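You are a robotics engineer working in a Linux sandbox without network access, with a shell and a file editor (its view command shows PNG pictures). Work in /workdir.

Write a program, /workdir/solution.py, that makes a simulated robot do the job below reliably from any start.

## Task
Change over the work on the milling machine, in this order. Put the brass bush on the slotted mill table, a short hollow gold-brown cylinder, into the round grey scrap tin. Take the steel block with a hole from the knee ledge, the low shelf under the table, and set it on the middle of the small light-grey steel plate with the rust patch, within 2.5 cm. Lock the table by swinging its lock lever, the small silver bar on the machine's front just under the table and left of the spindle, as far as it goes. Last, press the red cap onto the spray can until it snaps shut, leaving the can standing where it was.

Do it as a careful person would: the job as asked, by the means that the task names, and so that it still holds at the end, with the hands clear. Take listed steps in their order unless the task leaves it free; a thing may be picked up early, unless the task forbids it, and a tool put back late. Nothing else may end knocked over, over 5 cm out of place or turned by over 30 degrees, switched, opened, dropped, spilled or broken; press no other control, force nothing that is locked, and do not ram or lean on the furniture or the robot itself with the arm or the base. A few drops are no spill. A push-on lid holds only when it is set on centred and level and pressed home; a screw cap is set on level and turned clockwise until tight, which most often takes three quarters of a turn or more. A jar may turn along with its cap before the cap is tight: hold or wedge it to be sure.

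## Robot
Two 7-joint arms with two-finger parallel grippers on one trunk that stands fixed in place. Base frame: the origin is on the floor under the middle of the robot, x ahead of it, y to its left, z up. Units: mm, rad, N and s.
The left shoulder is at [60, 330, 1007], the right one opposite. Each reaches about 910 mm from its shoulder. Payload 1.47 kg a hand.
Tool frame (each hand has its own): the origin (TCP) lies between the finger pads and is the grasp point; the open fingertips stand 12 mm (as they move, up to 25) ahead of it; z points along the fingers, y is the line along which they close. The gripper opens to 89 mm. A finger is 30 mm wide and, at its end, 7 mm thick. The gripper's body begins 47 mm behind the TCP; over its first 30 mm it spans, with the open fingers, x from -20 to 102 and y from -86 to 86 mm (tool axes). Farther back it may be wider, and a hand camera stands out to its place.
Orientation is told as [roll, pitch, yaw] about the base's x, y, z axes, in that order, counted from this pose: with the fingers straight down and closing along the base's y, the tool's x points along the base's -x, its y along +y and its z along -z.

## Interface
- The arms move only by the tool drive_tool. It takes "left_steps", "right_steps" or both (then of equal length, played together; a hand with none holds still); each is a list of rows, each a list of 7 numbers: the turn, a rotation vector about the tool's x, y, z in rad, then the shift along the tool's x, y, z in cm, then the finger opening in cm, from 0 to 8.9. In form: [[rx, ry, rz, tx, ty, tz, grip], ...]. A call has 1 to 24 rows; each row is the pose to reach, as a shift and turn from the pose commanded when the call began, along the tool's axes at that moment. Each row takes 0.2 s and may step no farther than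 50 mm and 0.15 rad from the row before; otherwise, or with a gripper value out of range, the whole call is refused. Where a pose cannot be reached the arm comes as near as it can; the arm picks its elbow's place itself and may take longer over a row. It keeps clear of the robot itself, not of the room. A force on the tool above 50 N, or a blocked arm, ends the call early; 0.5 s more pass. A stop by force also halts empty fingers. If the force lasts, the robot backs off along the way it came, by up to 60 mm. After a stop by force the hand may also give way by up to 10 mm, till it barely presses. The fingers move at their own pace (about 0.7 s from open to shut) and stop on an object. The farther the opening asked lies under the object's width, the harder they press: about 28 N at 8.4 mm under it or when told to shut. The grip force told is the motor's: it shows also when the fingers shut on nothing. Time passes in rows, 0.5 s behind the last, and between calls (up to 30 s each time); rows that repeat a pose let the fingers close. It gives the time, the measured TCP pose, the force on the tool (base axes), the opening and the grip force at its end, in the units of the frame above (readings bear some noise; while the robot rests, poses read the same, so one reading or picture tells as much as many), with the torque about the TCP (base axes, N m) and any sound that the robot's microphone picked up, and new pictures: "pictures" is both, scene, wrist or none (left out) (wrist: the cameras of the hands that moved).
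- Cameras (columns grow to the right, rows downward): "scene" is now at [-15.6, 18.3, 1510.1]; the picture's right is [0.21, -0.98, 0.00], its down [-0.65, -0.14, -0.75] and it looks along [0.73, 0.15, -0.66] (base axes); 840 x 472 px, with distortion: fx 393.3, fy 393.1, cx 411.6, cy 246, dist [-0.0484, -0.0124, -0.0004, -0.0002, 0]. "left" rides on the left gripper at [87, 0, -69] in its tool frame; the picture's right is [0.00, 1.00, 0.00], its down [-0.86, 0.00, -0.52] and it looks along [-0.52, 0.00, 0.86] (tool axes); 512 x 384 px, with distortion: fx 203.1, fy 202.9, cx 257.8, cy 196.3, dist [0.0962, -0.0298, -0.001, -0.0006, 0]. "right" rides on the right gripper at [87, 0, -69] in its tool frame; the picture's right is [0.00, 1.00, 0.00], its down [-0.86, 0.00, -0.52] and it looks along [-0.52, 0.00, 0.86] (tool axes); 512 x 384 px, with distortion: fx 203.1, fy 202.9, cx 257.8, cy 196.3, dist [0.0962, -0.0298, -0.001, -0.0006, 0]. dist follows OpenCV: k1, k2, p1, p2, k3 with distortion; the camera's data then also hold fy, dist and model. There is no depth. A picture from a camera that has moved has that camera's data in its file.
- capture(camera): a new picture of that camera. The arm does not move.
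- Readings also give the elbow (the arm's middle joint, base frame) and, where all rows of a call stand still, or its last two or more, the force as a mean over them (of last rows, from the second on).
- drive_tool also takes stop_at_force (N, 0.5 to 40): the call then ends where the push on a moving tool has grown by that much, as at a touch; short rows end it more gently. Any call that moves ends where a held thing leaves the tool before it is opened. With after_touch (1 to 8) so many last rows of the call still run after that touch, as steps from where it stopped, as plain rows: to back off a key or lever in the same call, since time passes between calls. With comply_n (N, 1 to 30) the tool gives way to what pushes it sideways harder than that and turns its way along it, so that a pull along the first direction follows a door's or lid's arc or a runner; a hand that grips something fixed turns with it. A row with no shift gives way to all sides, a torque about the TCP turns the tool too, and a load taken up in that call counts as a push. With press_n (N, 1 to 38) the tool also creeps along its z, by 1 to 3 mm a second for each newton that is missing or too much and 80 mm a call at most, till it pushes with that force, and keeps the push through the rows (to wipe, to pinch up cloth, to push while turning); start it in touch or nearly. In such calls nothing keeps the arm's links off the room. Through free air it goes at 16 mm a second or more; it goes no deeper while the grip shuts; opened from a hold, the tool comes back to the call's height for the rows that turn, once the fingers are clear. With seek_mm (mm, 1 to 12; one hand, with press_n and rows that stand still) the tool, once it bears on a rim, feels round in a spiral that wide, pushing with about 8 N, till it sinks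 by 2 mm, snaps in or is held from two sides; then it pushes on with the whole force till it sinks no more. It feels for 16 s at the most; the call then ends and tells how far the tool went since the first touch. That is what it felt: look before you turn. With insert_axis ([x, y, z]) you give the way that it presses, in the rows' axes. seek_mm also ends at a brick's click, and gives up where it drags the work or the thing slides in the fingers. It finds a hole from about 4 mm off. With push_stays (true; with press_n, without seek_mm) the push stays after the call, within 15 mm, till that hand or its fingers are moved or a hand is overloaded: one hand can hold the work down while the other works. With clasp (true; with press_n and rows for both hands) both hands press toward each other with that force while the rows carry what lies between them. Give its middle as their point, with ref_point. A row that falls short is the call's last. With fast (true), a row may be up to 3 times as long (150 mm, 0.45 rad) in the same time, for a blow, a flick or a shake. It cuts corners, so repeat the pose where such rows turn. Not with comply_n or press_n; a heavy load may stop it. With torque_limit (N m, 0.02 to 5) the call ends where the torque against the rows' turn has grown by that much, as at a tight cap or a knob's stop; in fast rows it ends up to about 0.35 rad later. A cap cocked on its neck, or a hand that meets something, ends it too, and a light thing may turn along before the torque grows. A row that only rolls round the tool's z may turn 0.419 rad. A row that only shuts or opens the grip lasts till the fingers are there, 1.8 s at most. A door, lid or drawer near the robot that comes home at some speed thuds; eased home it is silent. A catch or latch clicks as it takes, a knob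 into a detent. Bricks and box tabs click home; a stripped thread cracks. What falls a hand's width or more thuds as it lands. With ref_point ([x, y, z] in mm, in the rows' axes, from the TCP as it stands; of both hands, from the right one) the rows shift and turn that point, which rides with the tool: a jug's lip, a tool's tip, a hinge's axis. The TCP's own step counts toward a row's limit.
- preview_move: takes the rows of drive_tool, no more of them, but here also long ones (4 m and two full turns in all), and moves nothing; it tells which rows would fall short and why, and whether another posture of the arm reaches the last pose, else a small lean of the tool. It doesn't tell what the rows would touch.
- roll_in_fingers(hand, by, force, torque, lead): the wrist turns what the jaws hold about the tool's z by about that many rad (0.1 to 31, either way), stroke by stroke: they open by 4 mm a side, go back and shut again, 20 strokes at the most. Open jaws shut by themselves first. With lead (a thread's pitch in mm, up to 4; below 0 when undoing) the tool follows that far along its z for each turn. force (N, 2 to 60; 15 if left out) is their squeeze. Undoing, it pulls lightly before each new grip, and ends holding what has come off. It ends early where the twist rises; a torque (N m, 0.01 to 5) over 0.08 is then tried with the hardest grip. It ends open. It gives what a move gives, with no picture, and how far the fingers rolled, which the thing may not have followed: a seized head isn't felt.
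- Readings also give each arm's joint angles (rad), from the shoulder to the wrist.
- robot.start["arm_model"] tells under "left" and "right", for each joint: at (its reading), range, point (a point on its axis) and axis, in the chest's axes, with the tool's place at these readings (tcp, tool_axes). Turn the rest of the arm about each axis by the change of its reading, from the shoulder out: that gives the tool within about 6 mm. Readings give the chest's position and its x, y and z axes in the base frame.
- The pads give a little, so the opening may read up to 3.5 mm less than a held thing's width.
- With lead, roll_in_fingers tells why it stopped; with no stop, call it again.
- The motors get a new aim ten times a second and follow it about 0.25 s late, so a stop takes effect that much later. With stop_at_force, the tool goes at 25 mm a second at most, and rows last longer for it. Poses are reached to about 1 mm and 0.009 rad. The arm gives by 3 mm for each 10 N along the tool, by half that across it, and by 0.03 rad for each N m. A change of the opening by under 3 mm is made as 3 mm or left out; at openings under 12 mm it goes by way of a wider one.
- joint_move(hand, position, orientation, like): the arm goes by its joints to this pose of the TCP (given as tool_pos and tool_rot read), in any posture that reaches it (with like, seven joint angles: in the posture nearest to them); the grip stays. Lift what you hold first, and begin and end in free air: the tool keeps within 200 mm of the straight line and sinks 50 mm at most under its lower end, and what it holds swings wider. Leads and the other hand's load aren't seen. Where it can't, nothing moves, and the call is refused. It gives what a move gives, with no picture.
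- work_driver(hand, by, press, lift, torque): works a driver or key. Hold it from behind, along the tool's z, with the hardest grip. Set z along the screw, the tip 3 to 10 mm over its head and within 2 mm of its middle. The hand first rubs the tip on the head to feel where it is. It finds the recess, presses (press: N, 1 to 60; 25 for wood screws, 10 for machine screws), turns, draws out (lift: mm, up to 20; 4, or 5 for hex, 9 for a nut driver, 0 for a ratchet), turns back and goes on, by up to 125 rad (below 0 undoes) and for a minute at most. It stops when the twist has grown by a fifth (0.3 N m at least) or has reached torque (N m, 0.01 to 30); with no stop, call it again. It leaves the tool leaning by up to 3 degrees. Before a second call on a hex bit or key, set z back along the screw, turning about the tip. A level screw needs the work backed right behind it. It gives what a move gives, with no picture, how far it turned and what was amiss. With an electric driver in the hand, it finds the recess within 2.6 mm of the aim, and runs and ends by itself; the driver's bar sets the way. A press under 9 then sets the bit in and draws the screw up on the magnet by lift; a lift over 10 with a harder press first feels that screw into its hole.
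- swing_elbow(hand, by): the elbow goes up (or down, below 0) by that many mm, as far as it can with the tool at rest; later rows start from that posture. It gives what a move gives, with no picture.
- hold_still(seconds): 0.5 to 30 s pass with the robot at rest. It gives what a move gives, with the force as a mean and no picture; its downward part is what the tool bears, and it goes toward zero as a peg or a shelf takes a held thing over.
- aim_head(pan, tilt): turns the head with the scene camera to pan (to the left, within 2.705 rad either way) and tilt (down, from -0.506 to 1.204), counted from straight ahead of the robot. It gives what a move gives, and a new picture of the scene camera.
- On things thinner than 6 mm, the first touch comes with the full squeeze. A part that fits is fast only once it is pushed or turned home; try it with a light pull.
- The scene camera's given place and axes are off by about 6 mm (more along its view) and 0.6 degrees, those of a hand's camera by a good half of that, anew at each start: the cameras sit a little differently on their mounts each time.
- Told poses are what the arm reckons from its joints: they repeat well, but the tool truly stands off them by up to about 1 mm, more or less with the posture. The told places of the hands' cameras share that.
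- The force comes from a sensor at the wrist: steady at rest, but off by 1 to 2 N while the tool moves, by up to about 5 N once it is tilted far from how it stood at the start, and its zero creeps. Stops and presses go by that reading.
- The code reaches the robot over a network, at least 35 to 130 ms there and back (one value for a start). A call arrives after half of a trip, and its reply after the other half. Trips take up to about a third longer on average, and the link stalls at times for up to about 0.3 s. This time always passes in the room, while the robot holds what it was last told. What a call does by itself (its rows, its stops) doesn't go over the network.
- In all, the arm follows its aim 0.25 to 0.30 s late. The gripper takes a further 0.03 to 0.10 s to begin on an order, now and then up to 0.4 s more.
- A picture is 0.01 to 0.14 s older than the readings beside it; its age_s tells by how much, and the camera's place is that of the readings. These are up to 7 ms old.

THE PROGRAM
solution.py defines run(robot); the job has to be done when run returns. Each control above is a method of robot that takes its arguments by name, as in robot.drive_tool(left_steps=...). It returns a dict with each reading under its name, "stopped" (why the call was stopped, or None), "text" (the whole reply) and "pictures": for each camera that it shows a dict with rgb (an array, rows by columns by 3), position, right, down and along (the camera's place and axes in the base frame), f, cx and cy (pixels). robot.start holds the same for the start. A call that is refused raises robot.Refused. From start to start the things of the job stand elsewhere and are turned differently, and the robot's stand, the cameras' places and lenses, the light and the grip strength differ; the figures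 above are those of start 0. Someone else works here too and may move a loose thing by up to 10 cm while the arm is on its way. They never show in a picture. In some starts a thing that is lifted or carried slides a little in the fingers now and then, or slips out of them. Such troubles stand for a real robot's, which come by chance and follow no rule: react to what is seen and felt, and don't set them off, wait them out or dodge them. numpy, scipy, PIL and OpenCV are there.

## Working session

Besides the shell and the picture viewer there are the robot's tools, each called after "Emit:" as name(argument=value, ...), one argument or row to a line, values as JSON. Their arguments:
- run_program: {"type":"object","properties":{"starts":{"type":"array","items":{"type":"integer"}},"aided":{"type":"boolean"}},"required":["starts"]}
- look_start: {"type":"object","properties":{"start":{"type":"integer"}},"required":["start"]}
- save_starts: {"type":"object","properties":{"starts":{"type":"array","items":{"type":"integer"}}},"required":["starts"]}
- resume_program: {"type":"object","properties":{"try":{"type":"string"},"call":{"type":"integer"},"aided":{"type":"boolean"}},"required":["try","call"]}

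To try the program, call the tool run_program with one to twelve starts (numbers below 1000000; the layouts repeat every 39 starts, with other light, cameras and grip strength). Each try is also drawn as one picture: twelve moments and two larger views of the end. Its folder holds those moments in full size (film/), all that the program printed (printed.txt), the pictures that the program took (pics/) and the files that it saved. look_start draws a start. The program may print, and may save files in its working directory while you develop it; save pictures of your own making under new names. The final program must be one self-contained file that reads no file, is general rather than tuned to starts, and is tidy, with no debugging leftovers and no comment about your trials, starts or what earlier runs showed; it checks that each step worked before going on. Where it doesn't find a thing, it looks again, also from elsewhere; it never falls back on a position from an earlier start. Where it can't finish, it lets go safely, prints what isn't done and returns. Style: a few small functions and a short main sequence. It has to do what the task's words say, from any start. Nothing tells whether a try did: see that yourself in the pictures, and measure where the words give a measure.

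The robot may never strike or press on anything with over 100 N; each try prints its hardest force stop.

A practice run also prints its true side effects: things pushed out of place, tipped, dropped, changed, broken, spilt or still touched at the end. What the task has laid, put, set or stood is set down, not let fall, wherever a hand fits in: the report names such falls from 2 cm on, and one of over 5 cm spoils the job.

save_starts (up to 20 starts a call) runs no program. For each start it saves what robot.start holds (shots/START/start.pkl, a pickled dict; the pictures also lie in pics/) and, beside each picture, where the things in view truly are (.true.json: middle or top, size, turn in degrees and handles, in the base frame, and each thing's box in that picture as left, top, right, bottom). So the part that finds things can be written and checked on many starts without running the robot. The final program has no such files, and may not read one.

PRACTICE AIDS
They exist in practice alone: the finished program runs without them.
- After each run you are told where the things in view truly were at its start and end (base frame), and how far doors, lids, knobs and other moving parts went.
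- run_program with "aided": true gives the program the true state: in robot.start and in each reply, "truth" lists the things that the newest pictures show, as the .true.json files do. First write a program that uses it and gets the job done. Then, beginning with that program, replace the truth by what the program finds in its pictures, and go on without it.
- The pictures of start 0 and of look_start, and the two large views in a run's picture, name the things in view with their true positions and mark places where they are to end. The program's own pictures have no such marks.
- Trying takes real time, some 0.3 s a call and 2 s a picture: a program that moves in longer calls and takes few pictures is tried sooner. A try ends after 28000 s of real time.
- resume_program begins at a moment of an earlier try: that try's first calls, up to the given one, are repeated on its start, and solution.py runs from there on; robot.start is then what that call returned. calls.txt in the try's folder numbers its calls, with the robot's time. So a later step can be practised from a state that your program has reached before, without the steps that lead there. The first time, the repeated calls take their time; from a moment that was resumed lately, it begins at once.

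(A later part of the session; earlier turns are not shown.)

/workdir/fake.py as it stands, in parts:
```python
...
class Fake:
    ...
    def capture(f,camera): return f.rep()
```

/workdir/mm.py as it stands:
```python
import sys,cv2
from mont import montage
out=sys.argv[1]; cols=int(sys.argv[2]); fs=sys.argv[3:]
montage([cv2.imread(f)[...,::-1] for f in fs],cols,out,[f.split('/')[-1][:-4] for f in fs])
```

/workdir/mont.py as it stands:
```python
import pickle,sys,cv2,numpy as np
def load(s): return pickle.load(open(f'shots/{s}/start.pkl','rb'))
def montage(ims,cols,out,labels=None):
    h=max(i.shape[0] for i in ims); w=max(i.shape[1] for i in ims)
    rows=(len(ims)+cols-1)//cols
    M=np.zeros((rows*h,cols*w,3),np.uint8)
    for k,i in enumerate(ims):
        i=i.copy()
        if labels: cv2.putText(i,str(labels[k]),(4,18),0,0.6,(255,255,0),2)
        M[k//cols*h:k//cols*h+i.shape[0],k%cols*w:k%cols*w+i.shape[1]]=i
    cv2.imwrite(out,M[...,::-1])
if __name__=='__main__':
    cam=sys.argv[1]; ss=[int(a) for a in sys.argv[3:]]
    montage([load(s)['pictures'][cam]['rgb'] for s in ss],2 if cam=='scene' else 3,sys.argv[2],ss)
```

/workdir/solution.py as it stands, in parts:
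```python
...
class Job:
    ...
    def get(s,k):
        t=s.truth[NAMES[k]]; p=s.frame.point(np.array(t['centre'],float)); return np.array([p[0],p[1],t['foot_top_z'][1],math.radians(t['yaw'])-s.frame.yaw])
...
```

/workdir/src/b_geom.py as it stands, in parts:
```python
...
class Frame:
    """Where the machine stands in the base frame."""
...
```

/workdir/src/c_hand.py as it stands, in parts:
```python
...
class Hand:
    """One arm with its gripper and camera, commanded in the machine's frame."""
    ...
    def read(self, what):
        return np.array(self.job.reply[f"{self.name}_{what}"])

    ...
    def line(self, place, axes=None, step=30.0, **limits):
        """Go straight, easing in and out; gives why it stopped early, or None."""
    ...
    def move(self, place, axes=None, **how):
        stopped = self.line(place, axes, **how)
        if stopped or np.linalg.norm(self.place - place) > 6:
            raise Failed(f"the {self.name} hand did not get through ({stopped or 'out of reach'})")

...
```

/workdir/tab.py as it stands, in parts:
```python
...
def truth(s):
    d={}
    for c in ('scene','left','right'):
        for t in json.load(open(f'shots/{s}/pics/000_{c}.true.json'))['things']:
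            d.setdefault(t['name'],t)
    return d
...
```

View /workdir/start0/pics/000_scene.png

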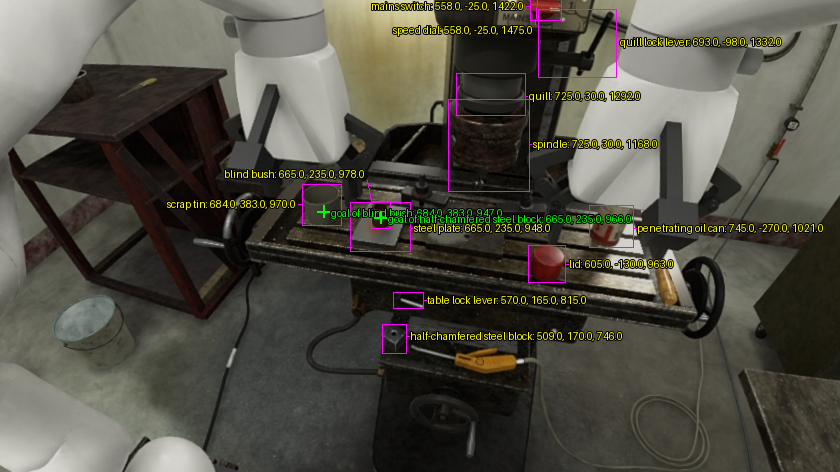

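```bash
cd /workdir; python mont.py scene v/a.png 1 2 3 7 12 20; python mont.py left v/b.png 0 1 2 3 7 20; python mont.py right v/c.png 0 1 2 3 7 20; cat runs/006_start0/printed.txt | cut -c1-330; ls runs/006_start0/pics | head -80; cat dbg.py dev/mk.sh
```

```text
left tilt 15 head -9; hover [ -62.1  205.  1062.4] F [-0.4, 0.1, 0.3] M [-0.01, -0.05, 0.0] w 88.9 0.2 q [0.19, 0.25, -0.04, 1.54, 0.01, 1.1, -0.01] | None ["left joints allow a turn about the tool's z of: [3.142, -3.142]"]
     bush {'centre': [665.0, 235.0, 978.0], 'tilt': 0, 'foot_top_z': [956.0, 1001.0], 'now': None, 'yaw': -90.0}
grip [ -63.   205.5 1003.5] F [-0.2, -0.1, 0.1] M [0.02, -0.02, 0.01] w 41.1 28.0 q [0.19, 0.26, -0.04, 1.7, 0.01, 0.92, -0.01] | None ["left joints allow a turn about the tool's z of: [3.142, -3.142]"]
over [ -43.9  353.3 1068. ] F [-0.1, 0.1, -2.2] M [-0.02, 0.0, 0.0] w 41.1 27.9 q [0.03, 0.3, -0.14, 1.45, 0.05, 1.13, -0.03] | None ["left joints allow a turn about the tool's z of: [3.142, -3.142]"]
     bush {'centre': [684.0, 383.0, 1043.0], 'tilt': 0, 'foot_top_z': [1020.0, 1065.0], 'now': None, 'yaw': -76.0}
down [-43.8 352.9 999.5] F [-0.1, -0.2, -0.9] M [0.05, -0.02, 0.01] w 41.1 28.0 q [0.03, 0.31, -0.14, 1.63, 0.05, 0.94, -0.03] | stopped in row 22 (left hand): the force on the tool changed by as much as was asked; the commanded pose now lies on the row's line, as far along as the tool got ["left joints allow a turn about the to
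     bush {'centre': [685.0, 383.0, 975.0], 'tilt': 0, 'foot_top_z': [952.0, 997.0], 'now': None, 'yaw': -76.0}
open [-44.3 352.8 999.2] F [0.3, -0.1, 0.7] M [0.02, 0.07, 0.01] w 47.3 0.1 q [0.03, 0.31, -0.14, 1.63, 0.05, 0.94, -0.03] | None ["left joints allow a turn about the tool's z of: [3.142, -3.491]"]
     bush {'centre': [685.0, 383.0, 974.0], 'tilt': 0, 'foot_top_z': [952.0, 997.0], 'now': None, 'yaw': -76.0}
     tin {'centre': [684.0, 383.0, 970.0], 'tilt': 0, 'foot_top_z': [940.0, 1000.0], 'now': None, 'yaw': -37.0}
up [ -44.6  352.5 1059.9] F [-0.2, 0.2, 0.6] M [-0.02, 0.0, -0.01] w 47.3 0.1 q [0.03, 0.3, -0.14, 1.48, 0.05, 1.11, -0.02] | None ["left joints allow a turn about the tool's z of: [3.142, -3.142]"]
     bush {'centre': [685.0, 383.0, 974.0], 'tilt': 0, 'foot_top_z': [952.0, 997.0], 'now': None, 'yaw': -76.0}
     tin {'centre': [684.0, 383.0, 970.0], 'tilt': 0, 'foot_top_z': [940.0, 1000.0], 'now': None, 'yaw': -37.0}
right tilt 55 head -25; hover [-250.8  155.7  818.7] F [-0.5, 0.1, 1.0] M [0.05, 0.07, 0.02] w 62.0 0.0 q [1.09, 0.91, 0.13, 1.32, -1.14, 1.29, 2.18] | None ["right joints allow a turn about the tool's z of: [0.873, -5.236]"]
     block {'centre': [509.0, 170.0, 746.0], 'tilt': 0, 'foot_top_z': [728.0, 764.0], 'now': None, 'yaw': -115.0}
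grip [-224.3  144.3  764.4] F [-0.3, 0.1, 1.0] M [0.05, 0.07, 0.06] w 42.0 28.2 q [1.06, 1.02, 0.09, 1.29, -1.17, 1.21, 2.22] | None ["right joints allow a turn about the tool's z of: [0.873, -5.236]"]
over [ -65.7  198.5 1025.5] F [-1.2, 0.3, -3.0] M [-0.18, 0.05, -0.14] w 42.0 28.2 q [0.37, 0.81, 0.53, 1.25, -0.91, 0.26, 0.58] | None ["right joints allow a turn about the tool's z of: [3.665, -3.665]"]
     block {'centre': [666.0, 235.0, 1008.0], 'tilt': 0, 'foot_top_z': [990.0, 1026.0], 'now': None, 'yaw': -46.0}
down [-66.7 199.4 992.1] F [-1.5, 0.2, -1.0] M [-0.17, 0.07, -0.14] w 42.0 28.9 q [0.4, 0.83, 0.45, 1.27, -0.95, 0.19, 0.65] | stopped in row 13 (right hand): the force on the tool changed by as much as was asked; the commanded pose now lies on the row's line, as far along as the tool got ["right joints allow a turn about the to
     block {'centre': [665.0, 236.0, 974.0], 'tilt': 0, 'foot_top_z': [956.0, 992.0], 'now': None, 'yaw': -46.0}
up [ -66.6  198.8 1052.6] F [-1.0, 0.4, 1.6] M [-0.17, 0.06, -0.12] w 61.6 0.1 q [0.36, 0.78, 0.56, 1.23, -0.85, 0.32, 0.52] | None ["right joints allow a turn about the tool's z of: [3.665, -3.665]"]
     block {'centre': [665.0, 236.0, 974.0], 'tilt': 0, 'foot_top_z': [956.0, 992.0], 'now': None, 'yaw': -46.0}
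right tilt 72 head 0; hover [-252.6   98.4  846.2] F [-1.4, 0.5, 1.8] M [-0.02, 0.2, -0.08] w 0.0 22.8 q [0.76, 0.62, 0.42, 1.98, -1.89, 1.26, 2.49] | None ["right joints allow a turn about the tool's z of: [0.524, -5.585]"]
     lever {'centre': [570.0, 165.0, 815.0], 'tilt': None, 'foot_top_z': None, 'now': 0.0, 'yaw': None}
arc [-177.5   98.2  839.2] F [-1.5, -0.2, 4.5] M [-0.01, 0.16, -0.06] w 0.0 22.8 q [0.7, 0.72, 0.36, 1.83, -1.99, 1.15, 2.44] | None ["right joints allow a turn about the tool's z of: [0.698, -5.585]"]
     lever {'centre': [570.0, 165.0, 815.0], 'tilt': None, 'foot_top_z': None, 'now': 0.4, 'yaw': None}
arc [-175.9   97.9  832.9] F [-1.2, 0.3, 7.7] M [0.03, 0.12, -0.03] w 0.0 23.1 q [0.7, 0.73, 0.35, 1.82, -2.0, 1.15, 2.45] | None ["right joints allow a turn about the tool's z of: [1.396, -5.585]"]
     lever {'centre': [570.0, 165.0, 814.0], 'tilt': None, 'foot_top_z': None, 'now': 8.0, 'yaw': None}
arc [-175.2   98.4  820.8] F [1.2, 0.5, 7.6] M [0.03, 0.06, -0.05] w 0.0 22.6 q [0.7, 0.76, 0.35, 1.8, -2.0, 1.15, 2.46] | None ["right joints allow a turn about the tool's z of: [1.222, -5.585]"]
     lever {'centre': [570.0, 166.0, 811.0], 'tilt': None, 'foot_top_z': None, 'now': 23.3, 'yaw': None}
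arc [-175.3  100.8  811.6] F [1.6, -0.5, 7.7] M [0.0, 0.04, -0.09] w 0.0 22.7 q [0.71, 0.79, 0.35, 1.79, -2.01, 1.16, 2.47] | None ["right joints allow a turn about the tool's z of: [1.222, -5.585]"]
     lever {'centre': [570.0, 167.0, 809.0], 'tilt': None, 'foot_top_z': None, 'now': 35.4, 'yaw': None}
arc [-175.9  104.7  804.6] F [2.3, -2.4, 10.4] M [-0.01, 0.03, -0.11] w 0.0 22.5 q [0.72, 0.82, 0.34, 1.77, -2.01, 1.17, 2.47] | None ["right joints allow a turn about the tool's z of: [1.222, -5.585]"]
     lever {'centre': [570.0, 168.0, 808.0], 'tilt': None, 'foot_top_z': None, 'now': 44.7, 'yaw': None}
arc [-176.1  108.   800.5] F [-3.4, -12.5, 20.6] M [0.08, -0.05, -0.19] w 0.0 22.7 q [0.73, 0.84, 0.34, 1.74, -2.01, 1.19, 2.48] | None ["right joints allow a turn about the tool's z of: [1.222, -5.585]"]
     lever {'centre': [570.0, 169.0, 807.0], 'tilt': None, 'foot_top_z': None, 'now': 51.3, 'yaw': None}
arc [-177.7  112.6  794.8] F [-4.7, -2.0, 2.5] M [-0.01, 0.23, -0.05] w 0.0 22.2 q [0.74, 0.86, 0.34, 1.73, -2.01, 1.19, 2.48] | stopped in row 1 (right hand): the force on the tool changed by as much as was asked; the commanded pose now lies on the row's line, as far along as the tool got ["right joints allow a turn about the t
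     lever {'centre': [570.0, 170.0, 806.0], 'tilt': None, 'foot_top_z': None, 'now': 61.7, 'yaw': None}
back [-255.2  104.2  809.6] F [-1.0, 0.3, 1.6] M [-0.01, 0.19, -0.04] w 0.0 23.2 q [0.8, 0.73, 0.4, 1.93, -1.92, 1.3, 2.55] | None ["right joints allow a turn about the tool's z of: [0.524, -5.585]"]
     lever {'centre': [570.0, 170.0, 806.0], 'tilt': None, 'foot_top_z': None, 'now': 61.7, 'yaw': None}
right tilt 55 head 30; hover [-124.2 -161.9 1032.5] F [-1.1, 0.6, 1.5] M [-0.14, 0.06, -0.15] w 88.9 0.0 q [1.39, -0.08, -0.9, 2.23, 1.46, -0.01, -1.53] | None ["right joints allow a turn about the tool's z of: [4.538, -4.014]"]
     cap {'centre': [605.0, -130.0, 963.0], 'tilt': 0, 'foot_top_z': [940.0, 985.0], 'now': None, 'yaw': -90.0}
grip [-124.6 -162.9  972.2] F [-1.6, 0.2, 4.2] M [-0.19, 0.08, -0.13] w 58.7 24.7 q [1.35, 0.1, -0.94, 2.19, 2.01, 0.15, -2.02] | None ["right joints allow a turn about the tool's z of: [5.061, -2.094]"]
over [  13.9 -300.9 1145.3] F [-1.2, 0.3, 1.3] M [-0.03, 0.07, -0.05] w 58.7 25.6 q [0.51, 0.15, -0.44, 1.84, 0.18, 0.21, -0.13] | None ["right joints allow a turn about the tool's z of: [3.84, -3.142]"]
     cap {'centre': [746.0, -271.0, 1136.0], 'tilt': 0, 'foot_top_z': [1113.0, 1159.0], 'now': None, 'yaw': -116.0}
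     can {'centre': [745.0, -270.0, 1021.0], 'tilt': 0, 'foot_top_z': [940.0, 1101.0], 'now': None, 'yaw': -165.0}
down [  14.7 -300.6 1102.5] F [-1.7, 0.7, 2.1] M [-0.05, 0.11, -0.06] w 65.1 27.5 q [0.46, 0.18, -0.37, 1.92, 0.27, 0.1, -0.21] | stopped in row 15 (right hand): the force on the tool changed by as much as was asked; the commanded pose now lies on the row's line, as far along as the tool got ["right joints allow a turn about the
     cap {'centre': [745.0, -271.0, 1094.0], 'tilt': 0, 'foot_top_z': [1071.0, 1117.0], 'now': None, 'yaw': -116.0}
     can {'centre': [745.0, -270.0, 1021.0], 'tilt': 0, 'foot_top_z': [940.0, 1102.0], 'now': None, 'yaw': -165.0}
press [  14.6 -300.6 1102.4] F [-1.4, 0.9, 4.1] M [-0.06, 0.11, -0.06] w 65.1 27.8 q [0.46, 0.18, -0.37, 1.92, 0.27, 0.09, -0.21] | None ["right joints allow a turn about the tool's z of: [3.84, -3.84]"]
     cap {'centre': [745.0, -271.0, 1094.0], 'tilt': 0, 'foot_top_z': [1071.0, 1117.0], 'now': None, 'yaw': -116.0}
     can {'centre': [745.0, -270.0, 1021.0], 'tilt': 0, 'foot_top_z': [940.0, 1102.0], 'now': None, 'yaw': -165.0}
press [  14.7 -300.6 1102.4] F [-2.3, 0.9, 6.0] M [-0.06, 0.13, -0.05] w 65.1 28.3 q [0.46, 0.18, -0.36, 1.92, 0.28, 0.09, -0.22] | None ["right joints allow a turn about the tool's z of: [3.84, -3.84]"]
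     cap {'centre': [745.0, -270.0, 1094.0], 'tilt': 0, 'foot_top_z': [1071.0, 1117.0], 'now': None, 'yaw': -116.0}
     can {'centre': [745.0, -270.0, 1021.0], 'tilt': 0, 'foot_top_z': [940.0, 1102.0], 'now': None, 'yaw': -165.0}
press [  14.6 -300.6 1102.3] F [-1.8, 0.9, 7.9] M [-0.06, 0.16, -0.05] w 65.1 27.2 q [0.46, 0.18, -0.36, 1.92, 0.28, 0.08, -0.22] | None ["right joints allow a turn about the tool's z of: [3.84, -3.84]"]
     cap {'centre': [745.0, -270.0, 1094.0], 'tilt': 0, 'foot_top_z': [1071.0, 1117.0], 'now': None, 'yaw': -116.0}
     can {'centre': [745.0, -270.0, 1021.0], 'tilt': 0, 'foot_top_z': [940.0, 1102.0], 'now': None, 'yaw': -165.0}
press [  14.5 -300.6 1102.1] F [-2.0, 0.7, 9.6] M [-0.05, 0.12, -0.06] w 65.1 28.2 q [0.45, 0.18, -0.36, 1.92, 0.29, 0.08, -0.22] | None ["right joints allow a turn about the tool's z of: [3.84, -3.84]"]
     cap {'centre': [745.0, -270.0, 1094.0], 'tilt': 1, 'foot_top_z': [1071.0, 1117.0], 'now': None, 'yaw': -116.0}
     can {'centre': [745.0, -270.0, 1021.0], 'tilt': 0, 'foot_top_z': [940.0, 1101.0], 'now': None, 'yaw': -165.0}
press [  14.4 -300.6 1102. ] F [-2.0, 0.5, 10.5] M [-0.04, 0.09, -0.05] w 65.1 27.6 q [0.45, 0.18, -0.35, 1.93, 0.29, 0.08, -0.22] | None ["right joints allow a turn about the tool's z of: [3.84, -3.84]"]
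     cap {'centre': [745.0, -270.0, 1094.0], 'tilt': 1, 'foot_top_z': [1070.0, 1117.0], 'now': None, 'yaw': -116.0}
     can {'centre': [745.0, -270.0, 1021.0], 'tilt': 0, 'foot_top_z': [940.0, 1101.0], 'now': None, 'yaw': -165.0}
press [  14.3 -300.6 1101.8] F [-2.2, 0.4, 12.2] M [-0.03, 0.07, -0.05] w 65.1 28.0 q [0.45, 0.18, -0.35, 1.93, 0.3, 0.07, -0.23] | None ["right joints allow a turn about the tool's z of: [3.84, -3.84]"]
     cap {'centre': [745.0, -270.0, 1094.0], 'tilt': 1, 'foot_top_z': [1070.0, 1117.0], 'now': None, 'yaw': -116.0}
     can {'centre': [745.0, -270.0, 1021.0], 'tilt': 0, 'foot_top_z': [940.0, 1101.0], 'now': None, 'yaw': -165.0}
press [  14.2 -300.4 1100.9] F [-3.1, 0.8, 14.3] M [-0.11, 0.26, -0.03] w 65.1 28.0 q [0.45, 0.18, -0.35, 1.93, 0.29, 0.07, -0.23] | None ["right joints allow a turn about the tool's z of: [3.84, -3.84]", 'heard: snap']
     cap {'centre': [745.0, -270.0, 1093.0], 'tilt': 0, 'foot_top_z': [1070.0, 1116.0], 'now': None, 'yaw': -116.0}
     can {'centre': [745.0, -270.0, 1021.0], 'tilt': 0, 'foot_top_z': [940.0, 1102.0], 'now': None, 'yaw': -165.0}
press [  14.2 -300.4 1100.9] F [-3.3, 0.7, 16.7] M [-0.13, 0.27, -0.01] w 65.1 27.8 q [0.44, 0.18, -0.35, 1.93, 0.3, 0.06, -0.23] | None ["right joints allow a turn about the tool's z of: [4.014, -3.84]"]
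     cap {'centre': [745.0, -270.0, 1093.0], 'tilt': 0, 'foot_top_z': [1070.0, 1116.0], 'now': None, 'yaw': -116.0}
     can {'centre': [745.0, -270.0, 1021.0], 'tilt': 0, 'foot_top_z': [940.0, 1101.0], 'now': None, 'yaw': -165.0}
up [  15.6 -300.3 1147.3] F [-1.2, 0.3, 1.4] M [-0.04, 0.07, -0.06] w 88.9 0.0 q [0.49, 0.15, -0.42, 1.84, 0.18, 0.21, -0.13] | None ["right joints allow a turn about the tool's z of: [3.84, -3.142]"]
     cap {'centre': [745.0, -270.0, 1093.0], 'tilt': 0, 'foot_top_z': [1070.0, 1116.0], 'now': None, 'yaw': -116.0}
     can {'centre': [745.0, -270.0, 1021.0], 'tilt': 0, 'foot_top_z': [940.0, 1101.0], 'now': None, 'yaw': -165.0}
000_left.json
000_left.png
000_right.json
000_right.png
000_scene.json
000_scene.png
007_left.json
007_left.png
014_left.json
014_left.png
017_left.json
017_left.png
019_left.json
019_left.png
021_left.json
021_left.png
035_right.json
035_right.png
044_right.json
044_right.png
047_right.json
047_right.png
050_right.json
050_right.png
057_right.json
057_right.png
061_right.json
061_right.png
063_right.json
063_right.png
065_right.json
065_right.png
067_right.json
067_right.png
069_right.json
069_right.png
072_right.json
072_right.png
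074_right.json
074_right.png
077_right.json
077_right.png
086_right.json
086_right.png
093_right.json
093_right.png
095_right.json
095_right.png
097_right.json
097_right.png
099_right.json
099_right.png
102_right.json
102_right.png
104_right.json
104_right.png
106_right.json
106_right.png
108_right.json
108_right.png
110_right.json
110_right.png
112_right.json
112_right.png
116_right.json
116_right.png
def explain(hands,options_for,boxes):
    for hand in hands:
        opts=[(p,r,l) for (p,r),l in itertools.product(options_for(hand),(-.7,0,.7))]
        places,turns,_=(np.array(x) for x in zip(*[r[0] for _,r,_ in opts])); q=hand.arm.elbow_up(places,turns,np.array([l for *_,l in opts]))
        n=len(opts[0][1]); res=[hand.arm.trace(q,[r[:k] for _,r,_ in opts],boxes) for k in range(1,n+1)]
        now=hand.read('joint angles'); sw=np.min([hand.arm.room(now+s*(q-now),OPEN,boxes) for s in np.linspace(.15,.85,6)],0)
        sc=[sum((r[0][i]>1)&(r[1][i]>.03) for r in res) for i in range(len(opts))]
        for i in np.argsort(sc)[::-1][:4]:
            a=opts[i][1][0][1]
            print(hand.name,'tilt %.0f head %.0f lean %.1f swing %.0f'%(np.degrees(np.arccos(-a[2,2])),np.degrees(np.arctan2(a[1,2],a[0,2])),opts[i][2],sw[i]),'room',[int(r[0][i]) for r in res],'slack',[round(float(r[1][i]),2) for r in res])
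_bb=begin_best
def begin_best(hands,o,b,**k):
    try: return _bb(hands,o,b,**k)
    except Failed: explain(hands,o,b); raise
#!/bin/bash
cat /workdir/dev/base.py "$@" > /workdir/solution.py
```

View /workdir/v/a.png

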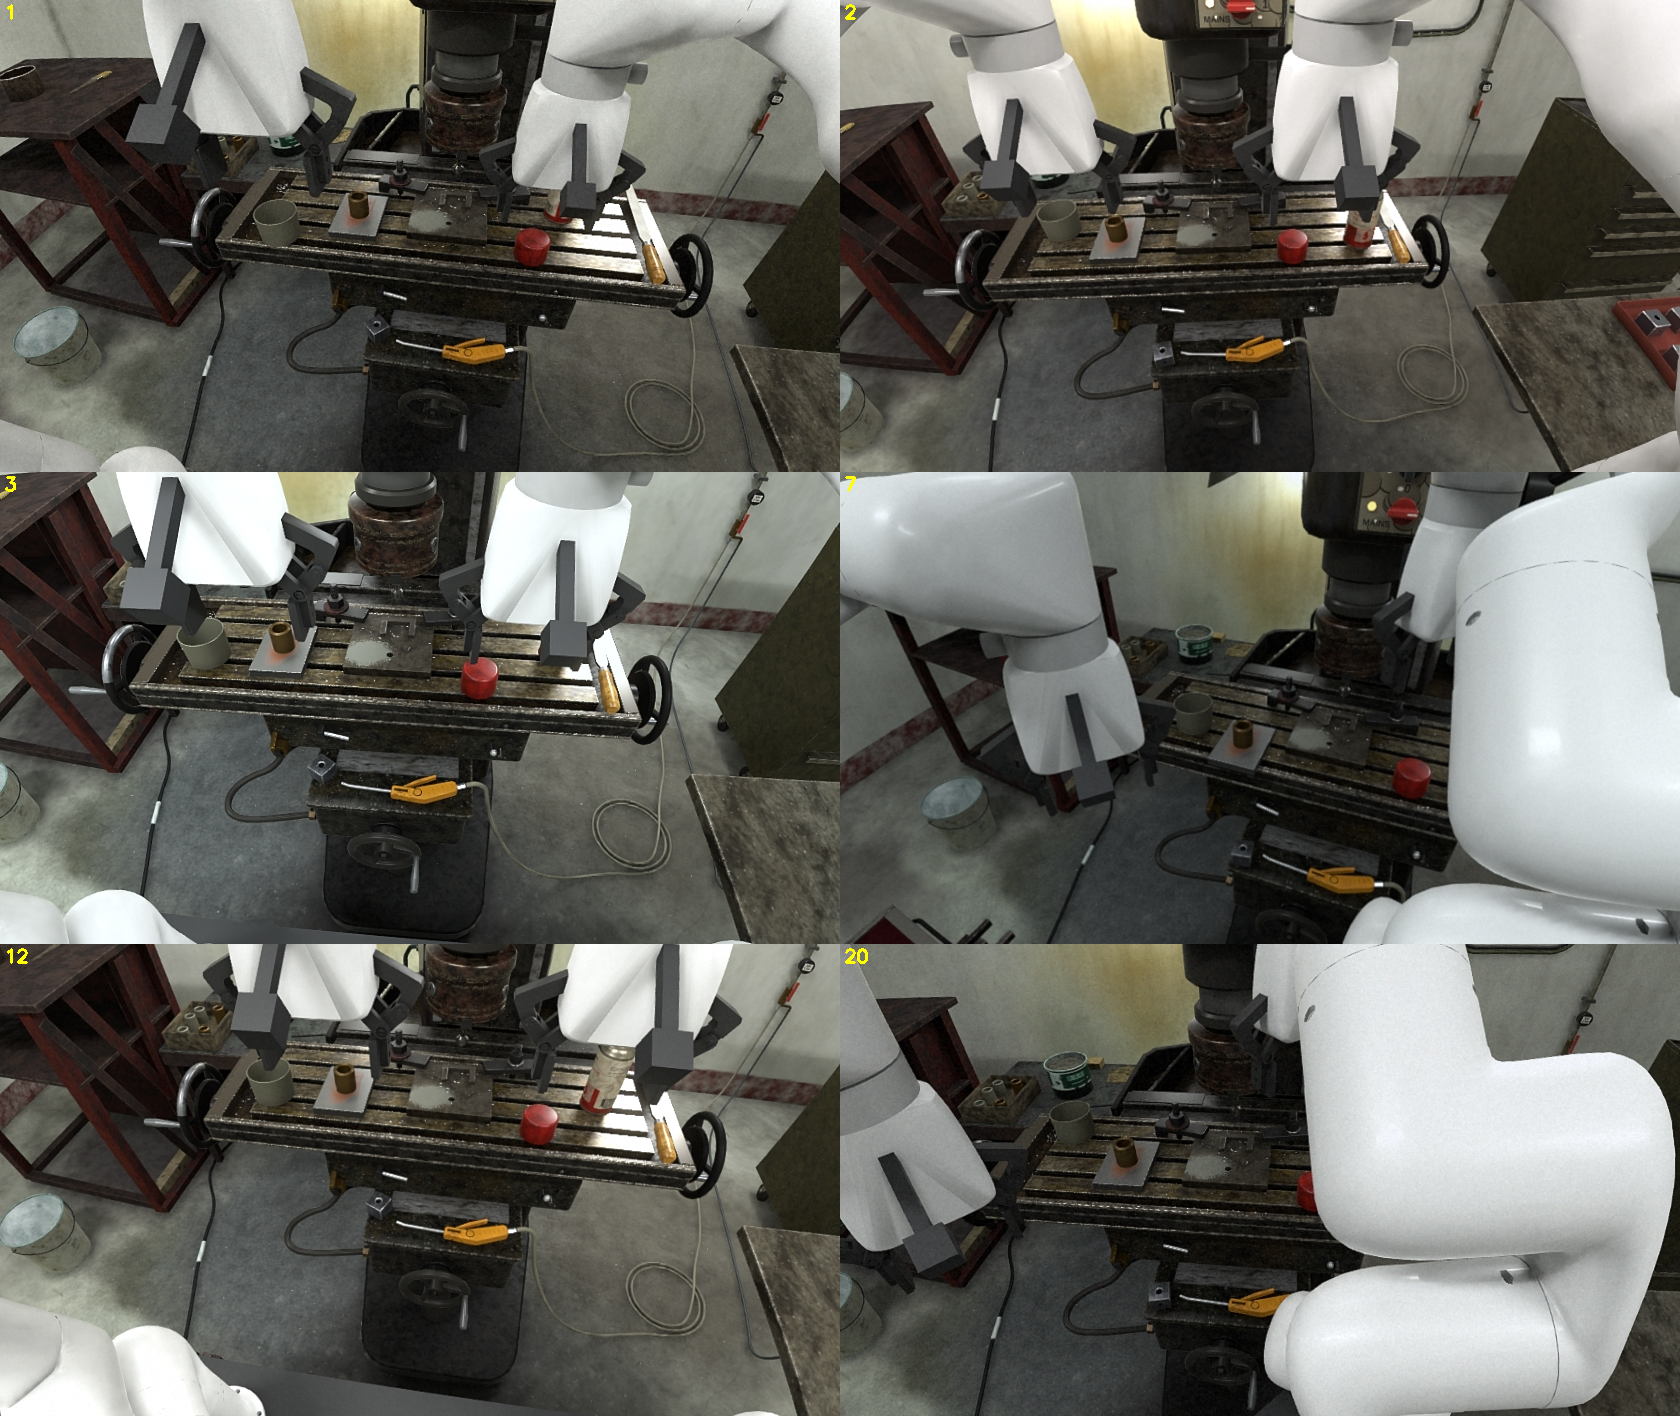

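View /workdir/v/b.png

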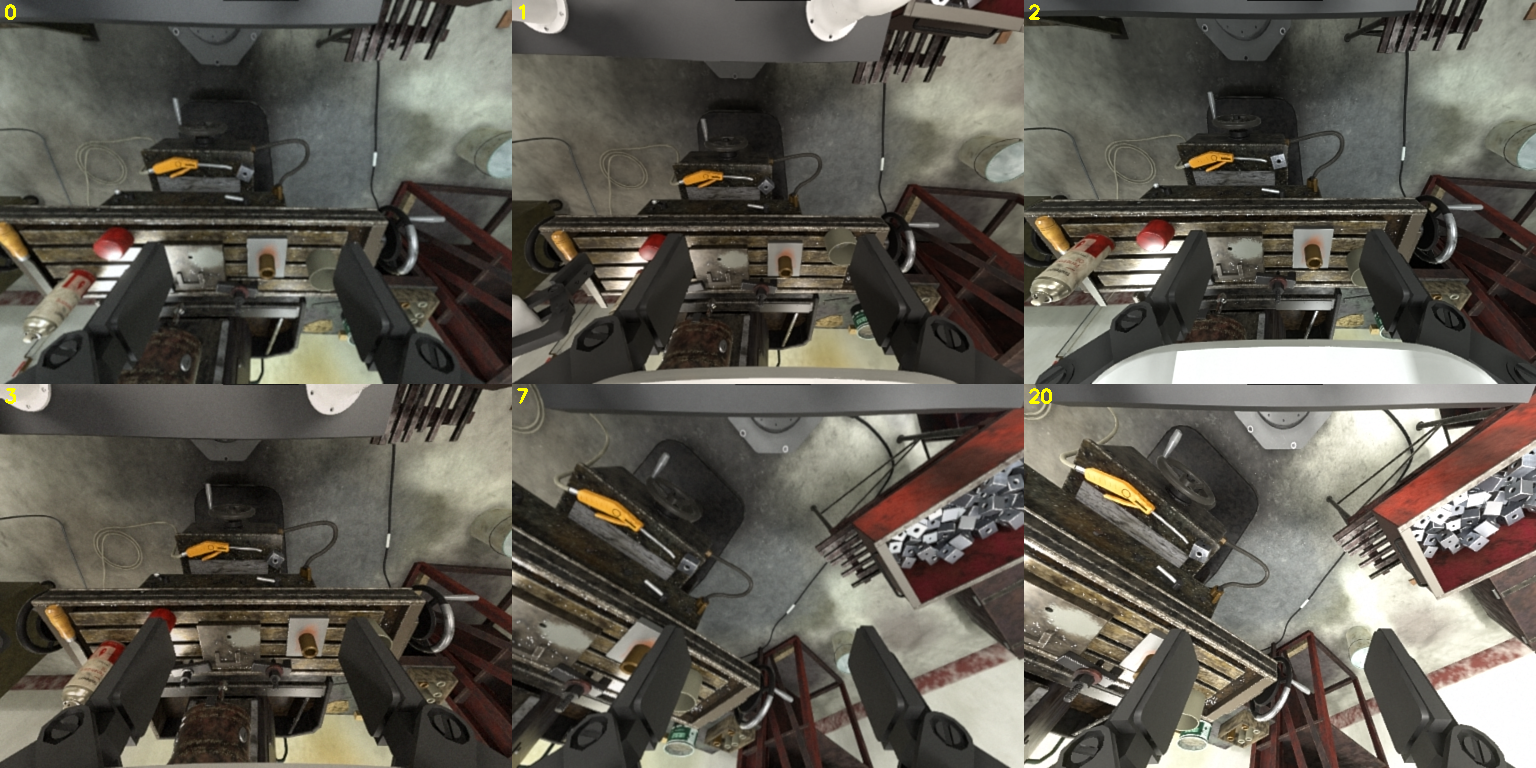

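```bash
cd /workdir; python mm.py v/d.png 3 runs/006_start0/pics/{007_left,014_left,021_left,035_right,044_right,050_right,057_right,072_right,077_right,086_right,093_right,116_right}.png
```

```text
(no output)
```

View /workdir/v/d.png

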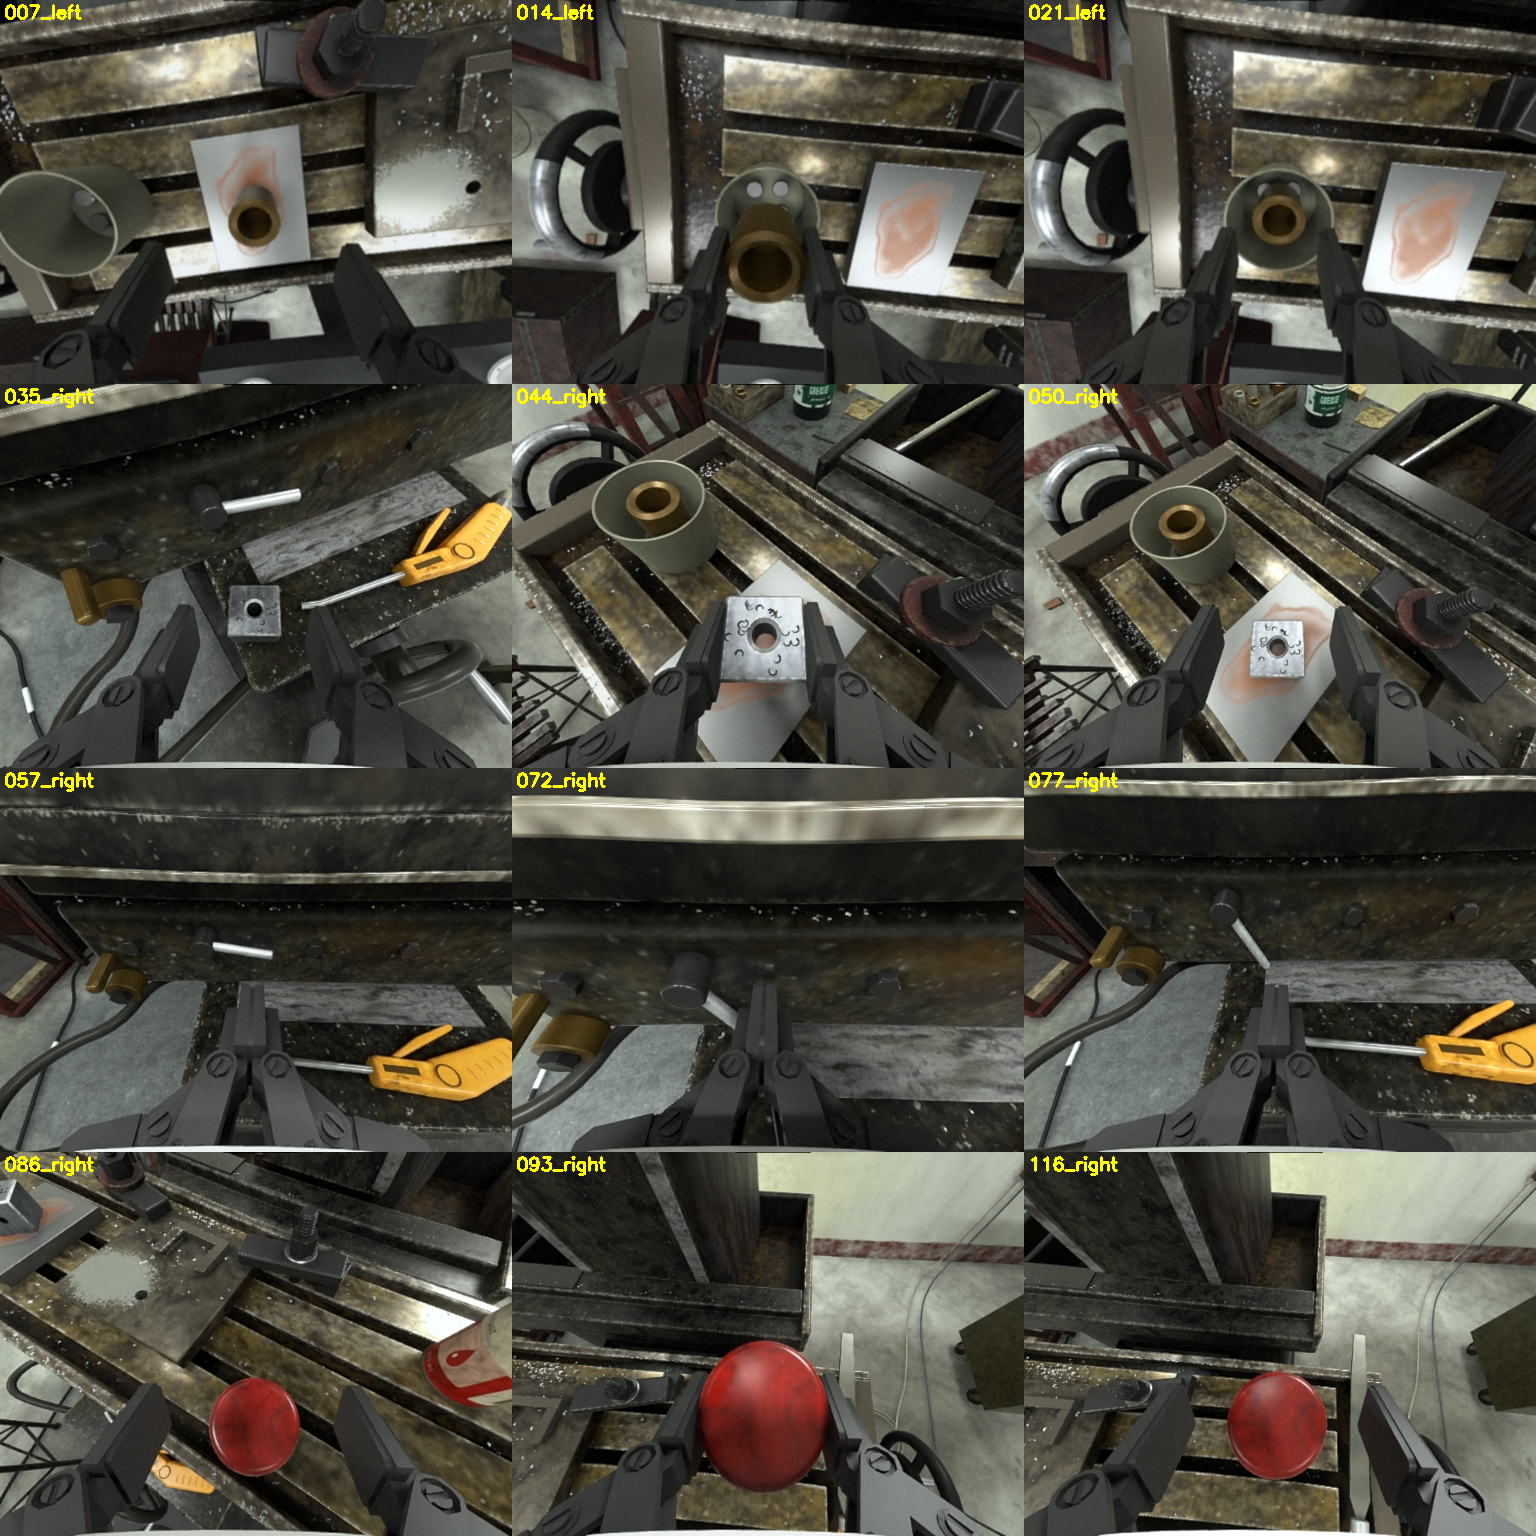

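```bash
cd /workdir; sed -n '52,100p' runs/006_start0/calls.txt | cut -c1-110
cat > dev/res.py <<'E'

import pickle
NAMES=dict(bush='blind bush',tin='scrap tin',block='half-chamfered steel block',plate='steel plate',cap='lid',can='penetrating oil can',lever='table lock lever')
class RJob:
    def __init__(s,robot):
        st=pickle.load(open('/workdir/shots/0/start.pkl','rb'))
        s.robot=robot; s.reply=robot.start; robot.start.setdefault('arm_model',st['arm_model']); s.truth={}
        s.frame=Frame(725,30,0); s.hands=[Hand(s,n) for n in('left','right')]
    def note(s,rep):
        t=rep['truth']
        for x in (t['things'] if isinstance(t,dict) else t): s.truth[x['name']]=x
def show(h,tag,*ks):
    j=h.job; r=j.reply
    print(tag,np.round(h.place,1),'F',r[h.name+'_ft_force'],'w',r[h.name+'_gripper_width'],(r['stopped'] or '')[:18],[l for l in r['text'].split('\n') if l.startswith('heard')],end=' ')
    if ks:
        j.note(j.robot.capture(camera=h.name))
        for k in ks: t=j.truth[NAMES[k]]; print(k,[t[a] for a in('centre','tilt','now') if t.get(a) is not None],end=' ')
    print()
E
cat > dev/x1.py <<'E'
def run(robot):
    j=RJob(robot); h=j.hands[1]; h.opening=0; a=h.axes
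    def at(th,x=-153):
        th=math.radians(th); return np.array([x,145-50*math.cos(th),815-50*math.sin(th)])-25*a[:,2]+15*a[:,0]-7*np.array([0,1,0])
    h.move(at(-15,-230)); h.move(at(-15),stop_at_force=8)
    for th in list(range(0,40,10))+list(range(40,90,4)):
        st=h.line(at(th),a); show(h,f'{th}','lever')
        if np.linalg.norm(h.read('ft_force'))>36 or st: break
    h.line(at(th-20)); h.line(at(th-20,-230)); show(h,'back','lever')
E
cat src/a_head.py src/b_geom.py src/c_hand.py dev/res.py dev/x1.py > solution.py
```

```text
52 90.0 s drive_tool
53 90.1 s capture
54 91.2 s drive_tool
55 91.3 s capture
56 92.4 s drive_tool
57 92.5 s capture
58 94.0 s drive_tool
59 94.1 s capture
60 95.0 s drive_tool
61 96.6 s drive_tool
62 96.7 s capture
63 100.6 s drive_tool
64 102.6 s drive_tool
65 105.3 s joint_move
66 107.4 s joint_move
67 109.2 s drive_tool
68 111.3 s drive_tool
69 111.4 s capture
70 114.6 s drive_tool
71 116.5 s drive_tool
72 119.1 s drive_tool
73 122.0 s drive_tool
74 122.1 s capture
75 125.7 s drive_tool
76 125.8 s capture
77 126.8 s drive_tool
78 127.0 s capture
79 128.0 s drive_tool
80 128.1 s capture
81 129.2 s drive_tool
82 129.3 s capture
83 130.3 s drive_tool
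84 130.4 s capture
85 131.5 s drive_tool
86 131.6 s capture
87 132.7 s drive_tool
88 132.8 s capture
89 133.8 s drive_tool
90 133.9 s capture
91 135.0 s drive_tool
92 135.1 s capture
93 137.4 s drive_tool
94 139.4 s drive_tool
95 139.5 s capture
```

Emit:
resume_program(
  try="006_start0",
  call=44,
  aided=true,
)

```text
start 0: the program ran to its end; ended at 99 s after 27 calls; force stops 0; side effects: none; picture: runs/007_start0/film.png
truly, at the start (base frame, mm): blind bush middle [665.0, 235.0, 978.0], turned -90.0 degrees; scrap tin middle [684.0, 383.0, 970.0], turned -37.0 degrees; half-chamfered steel block middle [509.0, 170.0, 746.0], turned -115.0 degrees; steel plate middle [665.0, 235.0, 948.0], turned -90.0 degrees; table lock lever middle [570.0, 165.0, 815.0], turned to 0.0 degrees (shut 0.0, open 70.0); penetrating oil can middle [745.0, -270.0, 1021.0], turned -165.0 degrees; mains switch middle [558.0, -25.0, 1422.0], turned to 90.0 degrees (shut 0.0, open 90.0); speed dial middle [558.0, -25.0, 1475.0], turned to 0.0 degrees (shut -50.0, open 50.0); quill lock lever middle [693.0, -98.0, 1332.0], turned to 0.0 degrees (shut 0.0, open 80.0); quill middle [725.0, 30.0, 1292.0], slid to -0.0 (shut 0.0, open 60.0); lid middle [605.0, -130.0, 963.0], turned -90.0 degrees; spindle middle [725.0, 30.0, 1168.0], turned to 0.0 degrees (shut 0.0, open 360.0)
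truly, at the end (base frame, mm): blind bush middle [685.0, 383.0, 974.0], turned -76.0 degrees; scrap tin middle [684.0, 383.0, 970.0], turned -37.0 degrees; half-chamfered steel block middle [665.0, 236.0, 974.0], turned -46.0 degrees; steel plate middle [665.0, 235.0, 948.0], turned -90.0 degrees; table lock lever middle [570.0, 171.0, 806.0], turned to 67.2 degrees (shut 0.0, open 70.0); penetrating oil can middle [745.0, -270.0, 1021.0], turned -165.0 degrees; orange air gun trigger middle [517.0, -34.0, 738.0], turned to -0.0 degrees (shut 0.0, open 14.0); air blow gun middle [502.0, -1.0, 739.0], turned -94.0 degrees; cross feed handwheel middle [406.0, 27.0, 645.0], turned to 0.0 degrees (shut 0.0, open 360.0); mill table middle [699.0, 54.0, 911.0], slid to 0.0 (shut -60.0, open 60.0); saddle middle [715.0, 25.0, 806.0], slid to 0.0 (shut -20.0, open 40.0); saddle lock lever middle [563.0, -172.0, 805.0], turned to 0.0 degrees (shut 0.0, open 70.0); lid middle [605.0, -130.0, 963.0], turned -90.0 degrees
truly, parts that move: table lock lever turns from 0 (shut) to 70 (open) degrees: 0 at the start, 0 to 67.2 on the way, 67.2 at the end; mains switch turns from 0 (shut) to 90 (open) degrees: 90 at the start, 90 to 90 on the way, 90 at the end; speed dial turns from -50 (shut) to 50 (open) degrees: 0 at the start, 0 to 0 on the way, 0 at the end; quill lock lever turns from 0 (shut) to 80 (open) degrees: 0 at the start, 0 to 0 on the way, 0 at the end; quill slides from 0 (shut) to 60 (open) mm: -0 at the start, -0 to -0 on the way, -0 at the end; spindle turns from 0 (shut) to 360 (open) degrees: 0 at the start, 0 to 0 on the way, 0 at the end; mill table slides from -60 (shut) to 60 (open) mm: 0 at the start, 0 to 0 on the way, 0 at the end; saddle slides from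 -20 (shut) to 40 (open) mm: 0 at the start, 0 to 0 on the way, 0 at the end
0 [-172.4   88.5  837.7] F [-1.3, 0.5, 1.9] w 0.0  [] lever [[570.0, 165.0, 815.0], 0.0] 
10 [-171.5   88.5  831. ] F [-1.3, -0.5, 6.4] w 0.0  [] lever [[570.0, 165.0, 814.0], 6.6] 
20 [-171.1   91.1  819. ] F [-0.3, -1.7, 6.2] w 0.0  [] lever [[570.0, 166.0, 812.0], 19.6] 
30 [-171.1   93.5  812.1] F [1.3, -0.5, 4.7] w 0.0  [] lever [[570.0, 166.0, 810.0], 27.8] 
40 [-171.3   98.1  803.8] F [1.4, -3.5, 5.4] w 0.0  [] lever [[570.0, 167.0, 809.0], 39.1] 
44 [-171.6   99.6  801.8] F [1.5, -6.2, 4.9] w 0.0  [] lever [[570.0, 168.0, 808.0], 42.5] 
48 [-171.5  101.2  799.9] F [-0.6, -12.5, 6.4] w 0.0  [] lever [[570.0, 168.0, 808.0], 46.0] 
52 [-171.6  103.7  797.3] F [-3.6, -18.5, 9.6] w 0.0  [] lever [[570.0, 169.0, 807.0], 51.0] 
56 [-171.7  106.   795.3] F [-4.8, -25.1, 11.0] w 0.0  [] lever [[570.0, 169.0, 807.0], 55.2] 
60 [-171.3  109.   793.1] F [-7.4, -32.3, 12.4] w 0.0  [] lever [[570.0, 170.0, 806.0], 60.6] 
64 [-171.2  112.9  790.5] F [-8.1, -36.2, 11.9] w 0.0  [] lever [[570.0, 171.0, 806.0], 67.2] 
back [-253.4  107.6  803.8] F [-1.1, 0.1, 1.5] w 0.0  [] lever [[570.0, 171.0, 806.0], 67.2]
```

```bash
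cd /workdir; cat > dev/x1.py <<'E'
def run(robot):
    j=RJob(robot); h=j.hands[1]; h.opening=0; a=h.axes
    def at(th,x=-157,R=55):
        th=math.radians(th); return np.array([x,145-R*math.cos(th),815-R*math.sin(th)])-25*a[:,2]+15*a[:,0]-7*np.array([0,1,0])
    h.move(at(-15,-230)); h.move(at(-15),stop_at_force=8)
    for th in list(range(0,60,15))+list(range(54,90,2)):
        st=h.line(at(th),a); show(h,f'{th}','lever')
        if np.linalg.norm(h.read('ft_force'))>46 or st: break
    h.line(at(th-20)); h.line(at(th-20,-230)); show(h,'back','lever')
E
cat src/a_head.py src/b_geom.py src/c_hand.py dev/res.py dev/x1.py > solution.py
```

```text
(no output)
```

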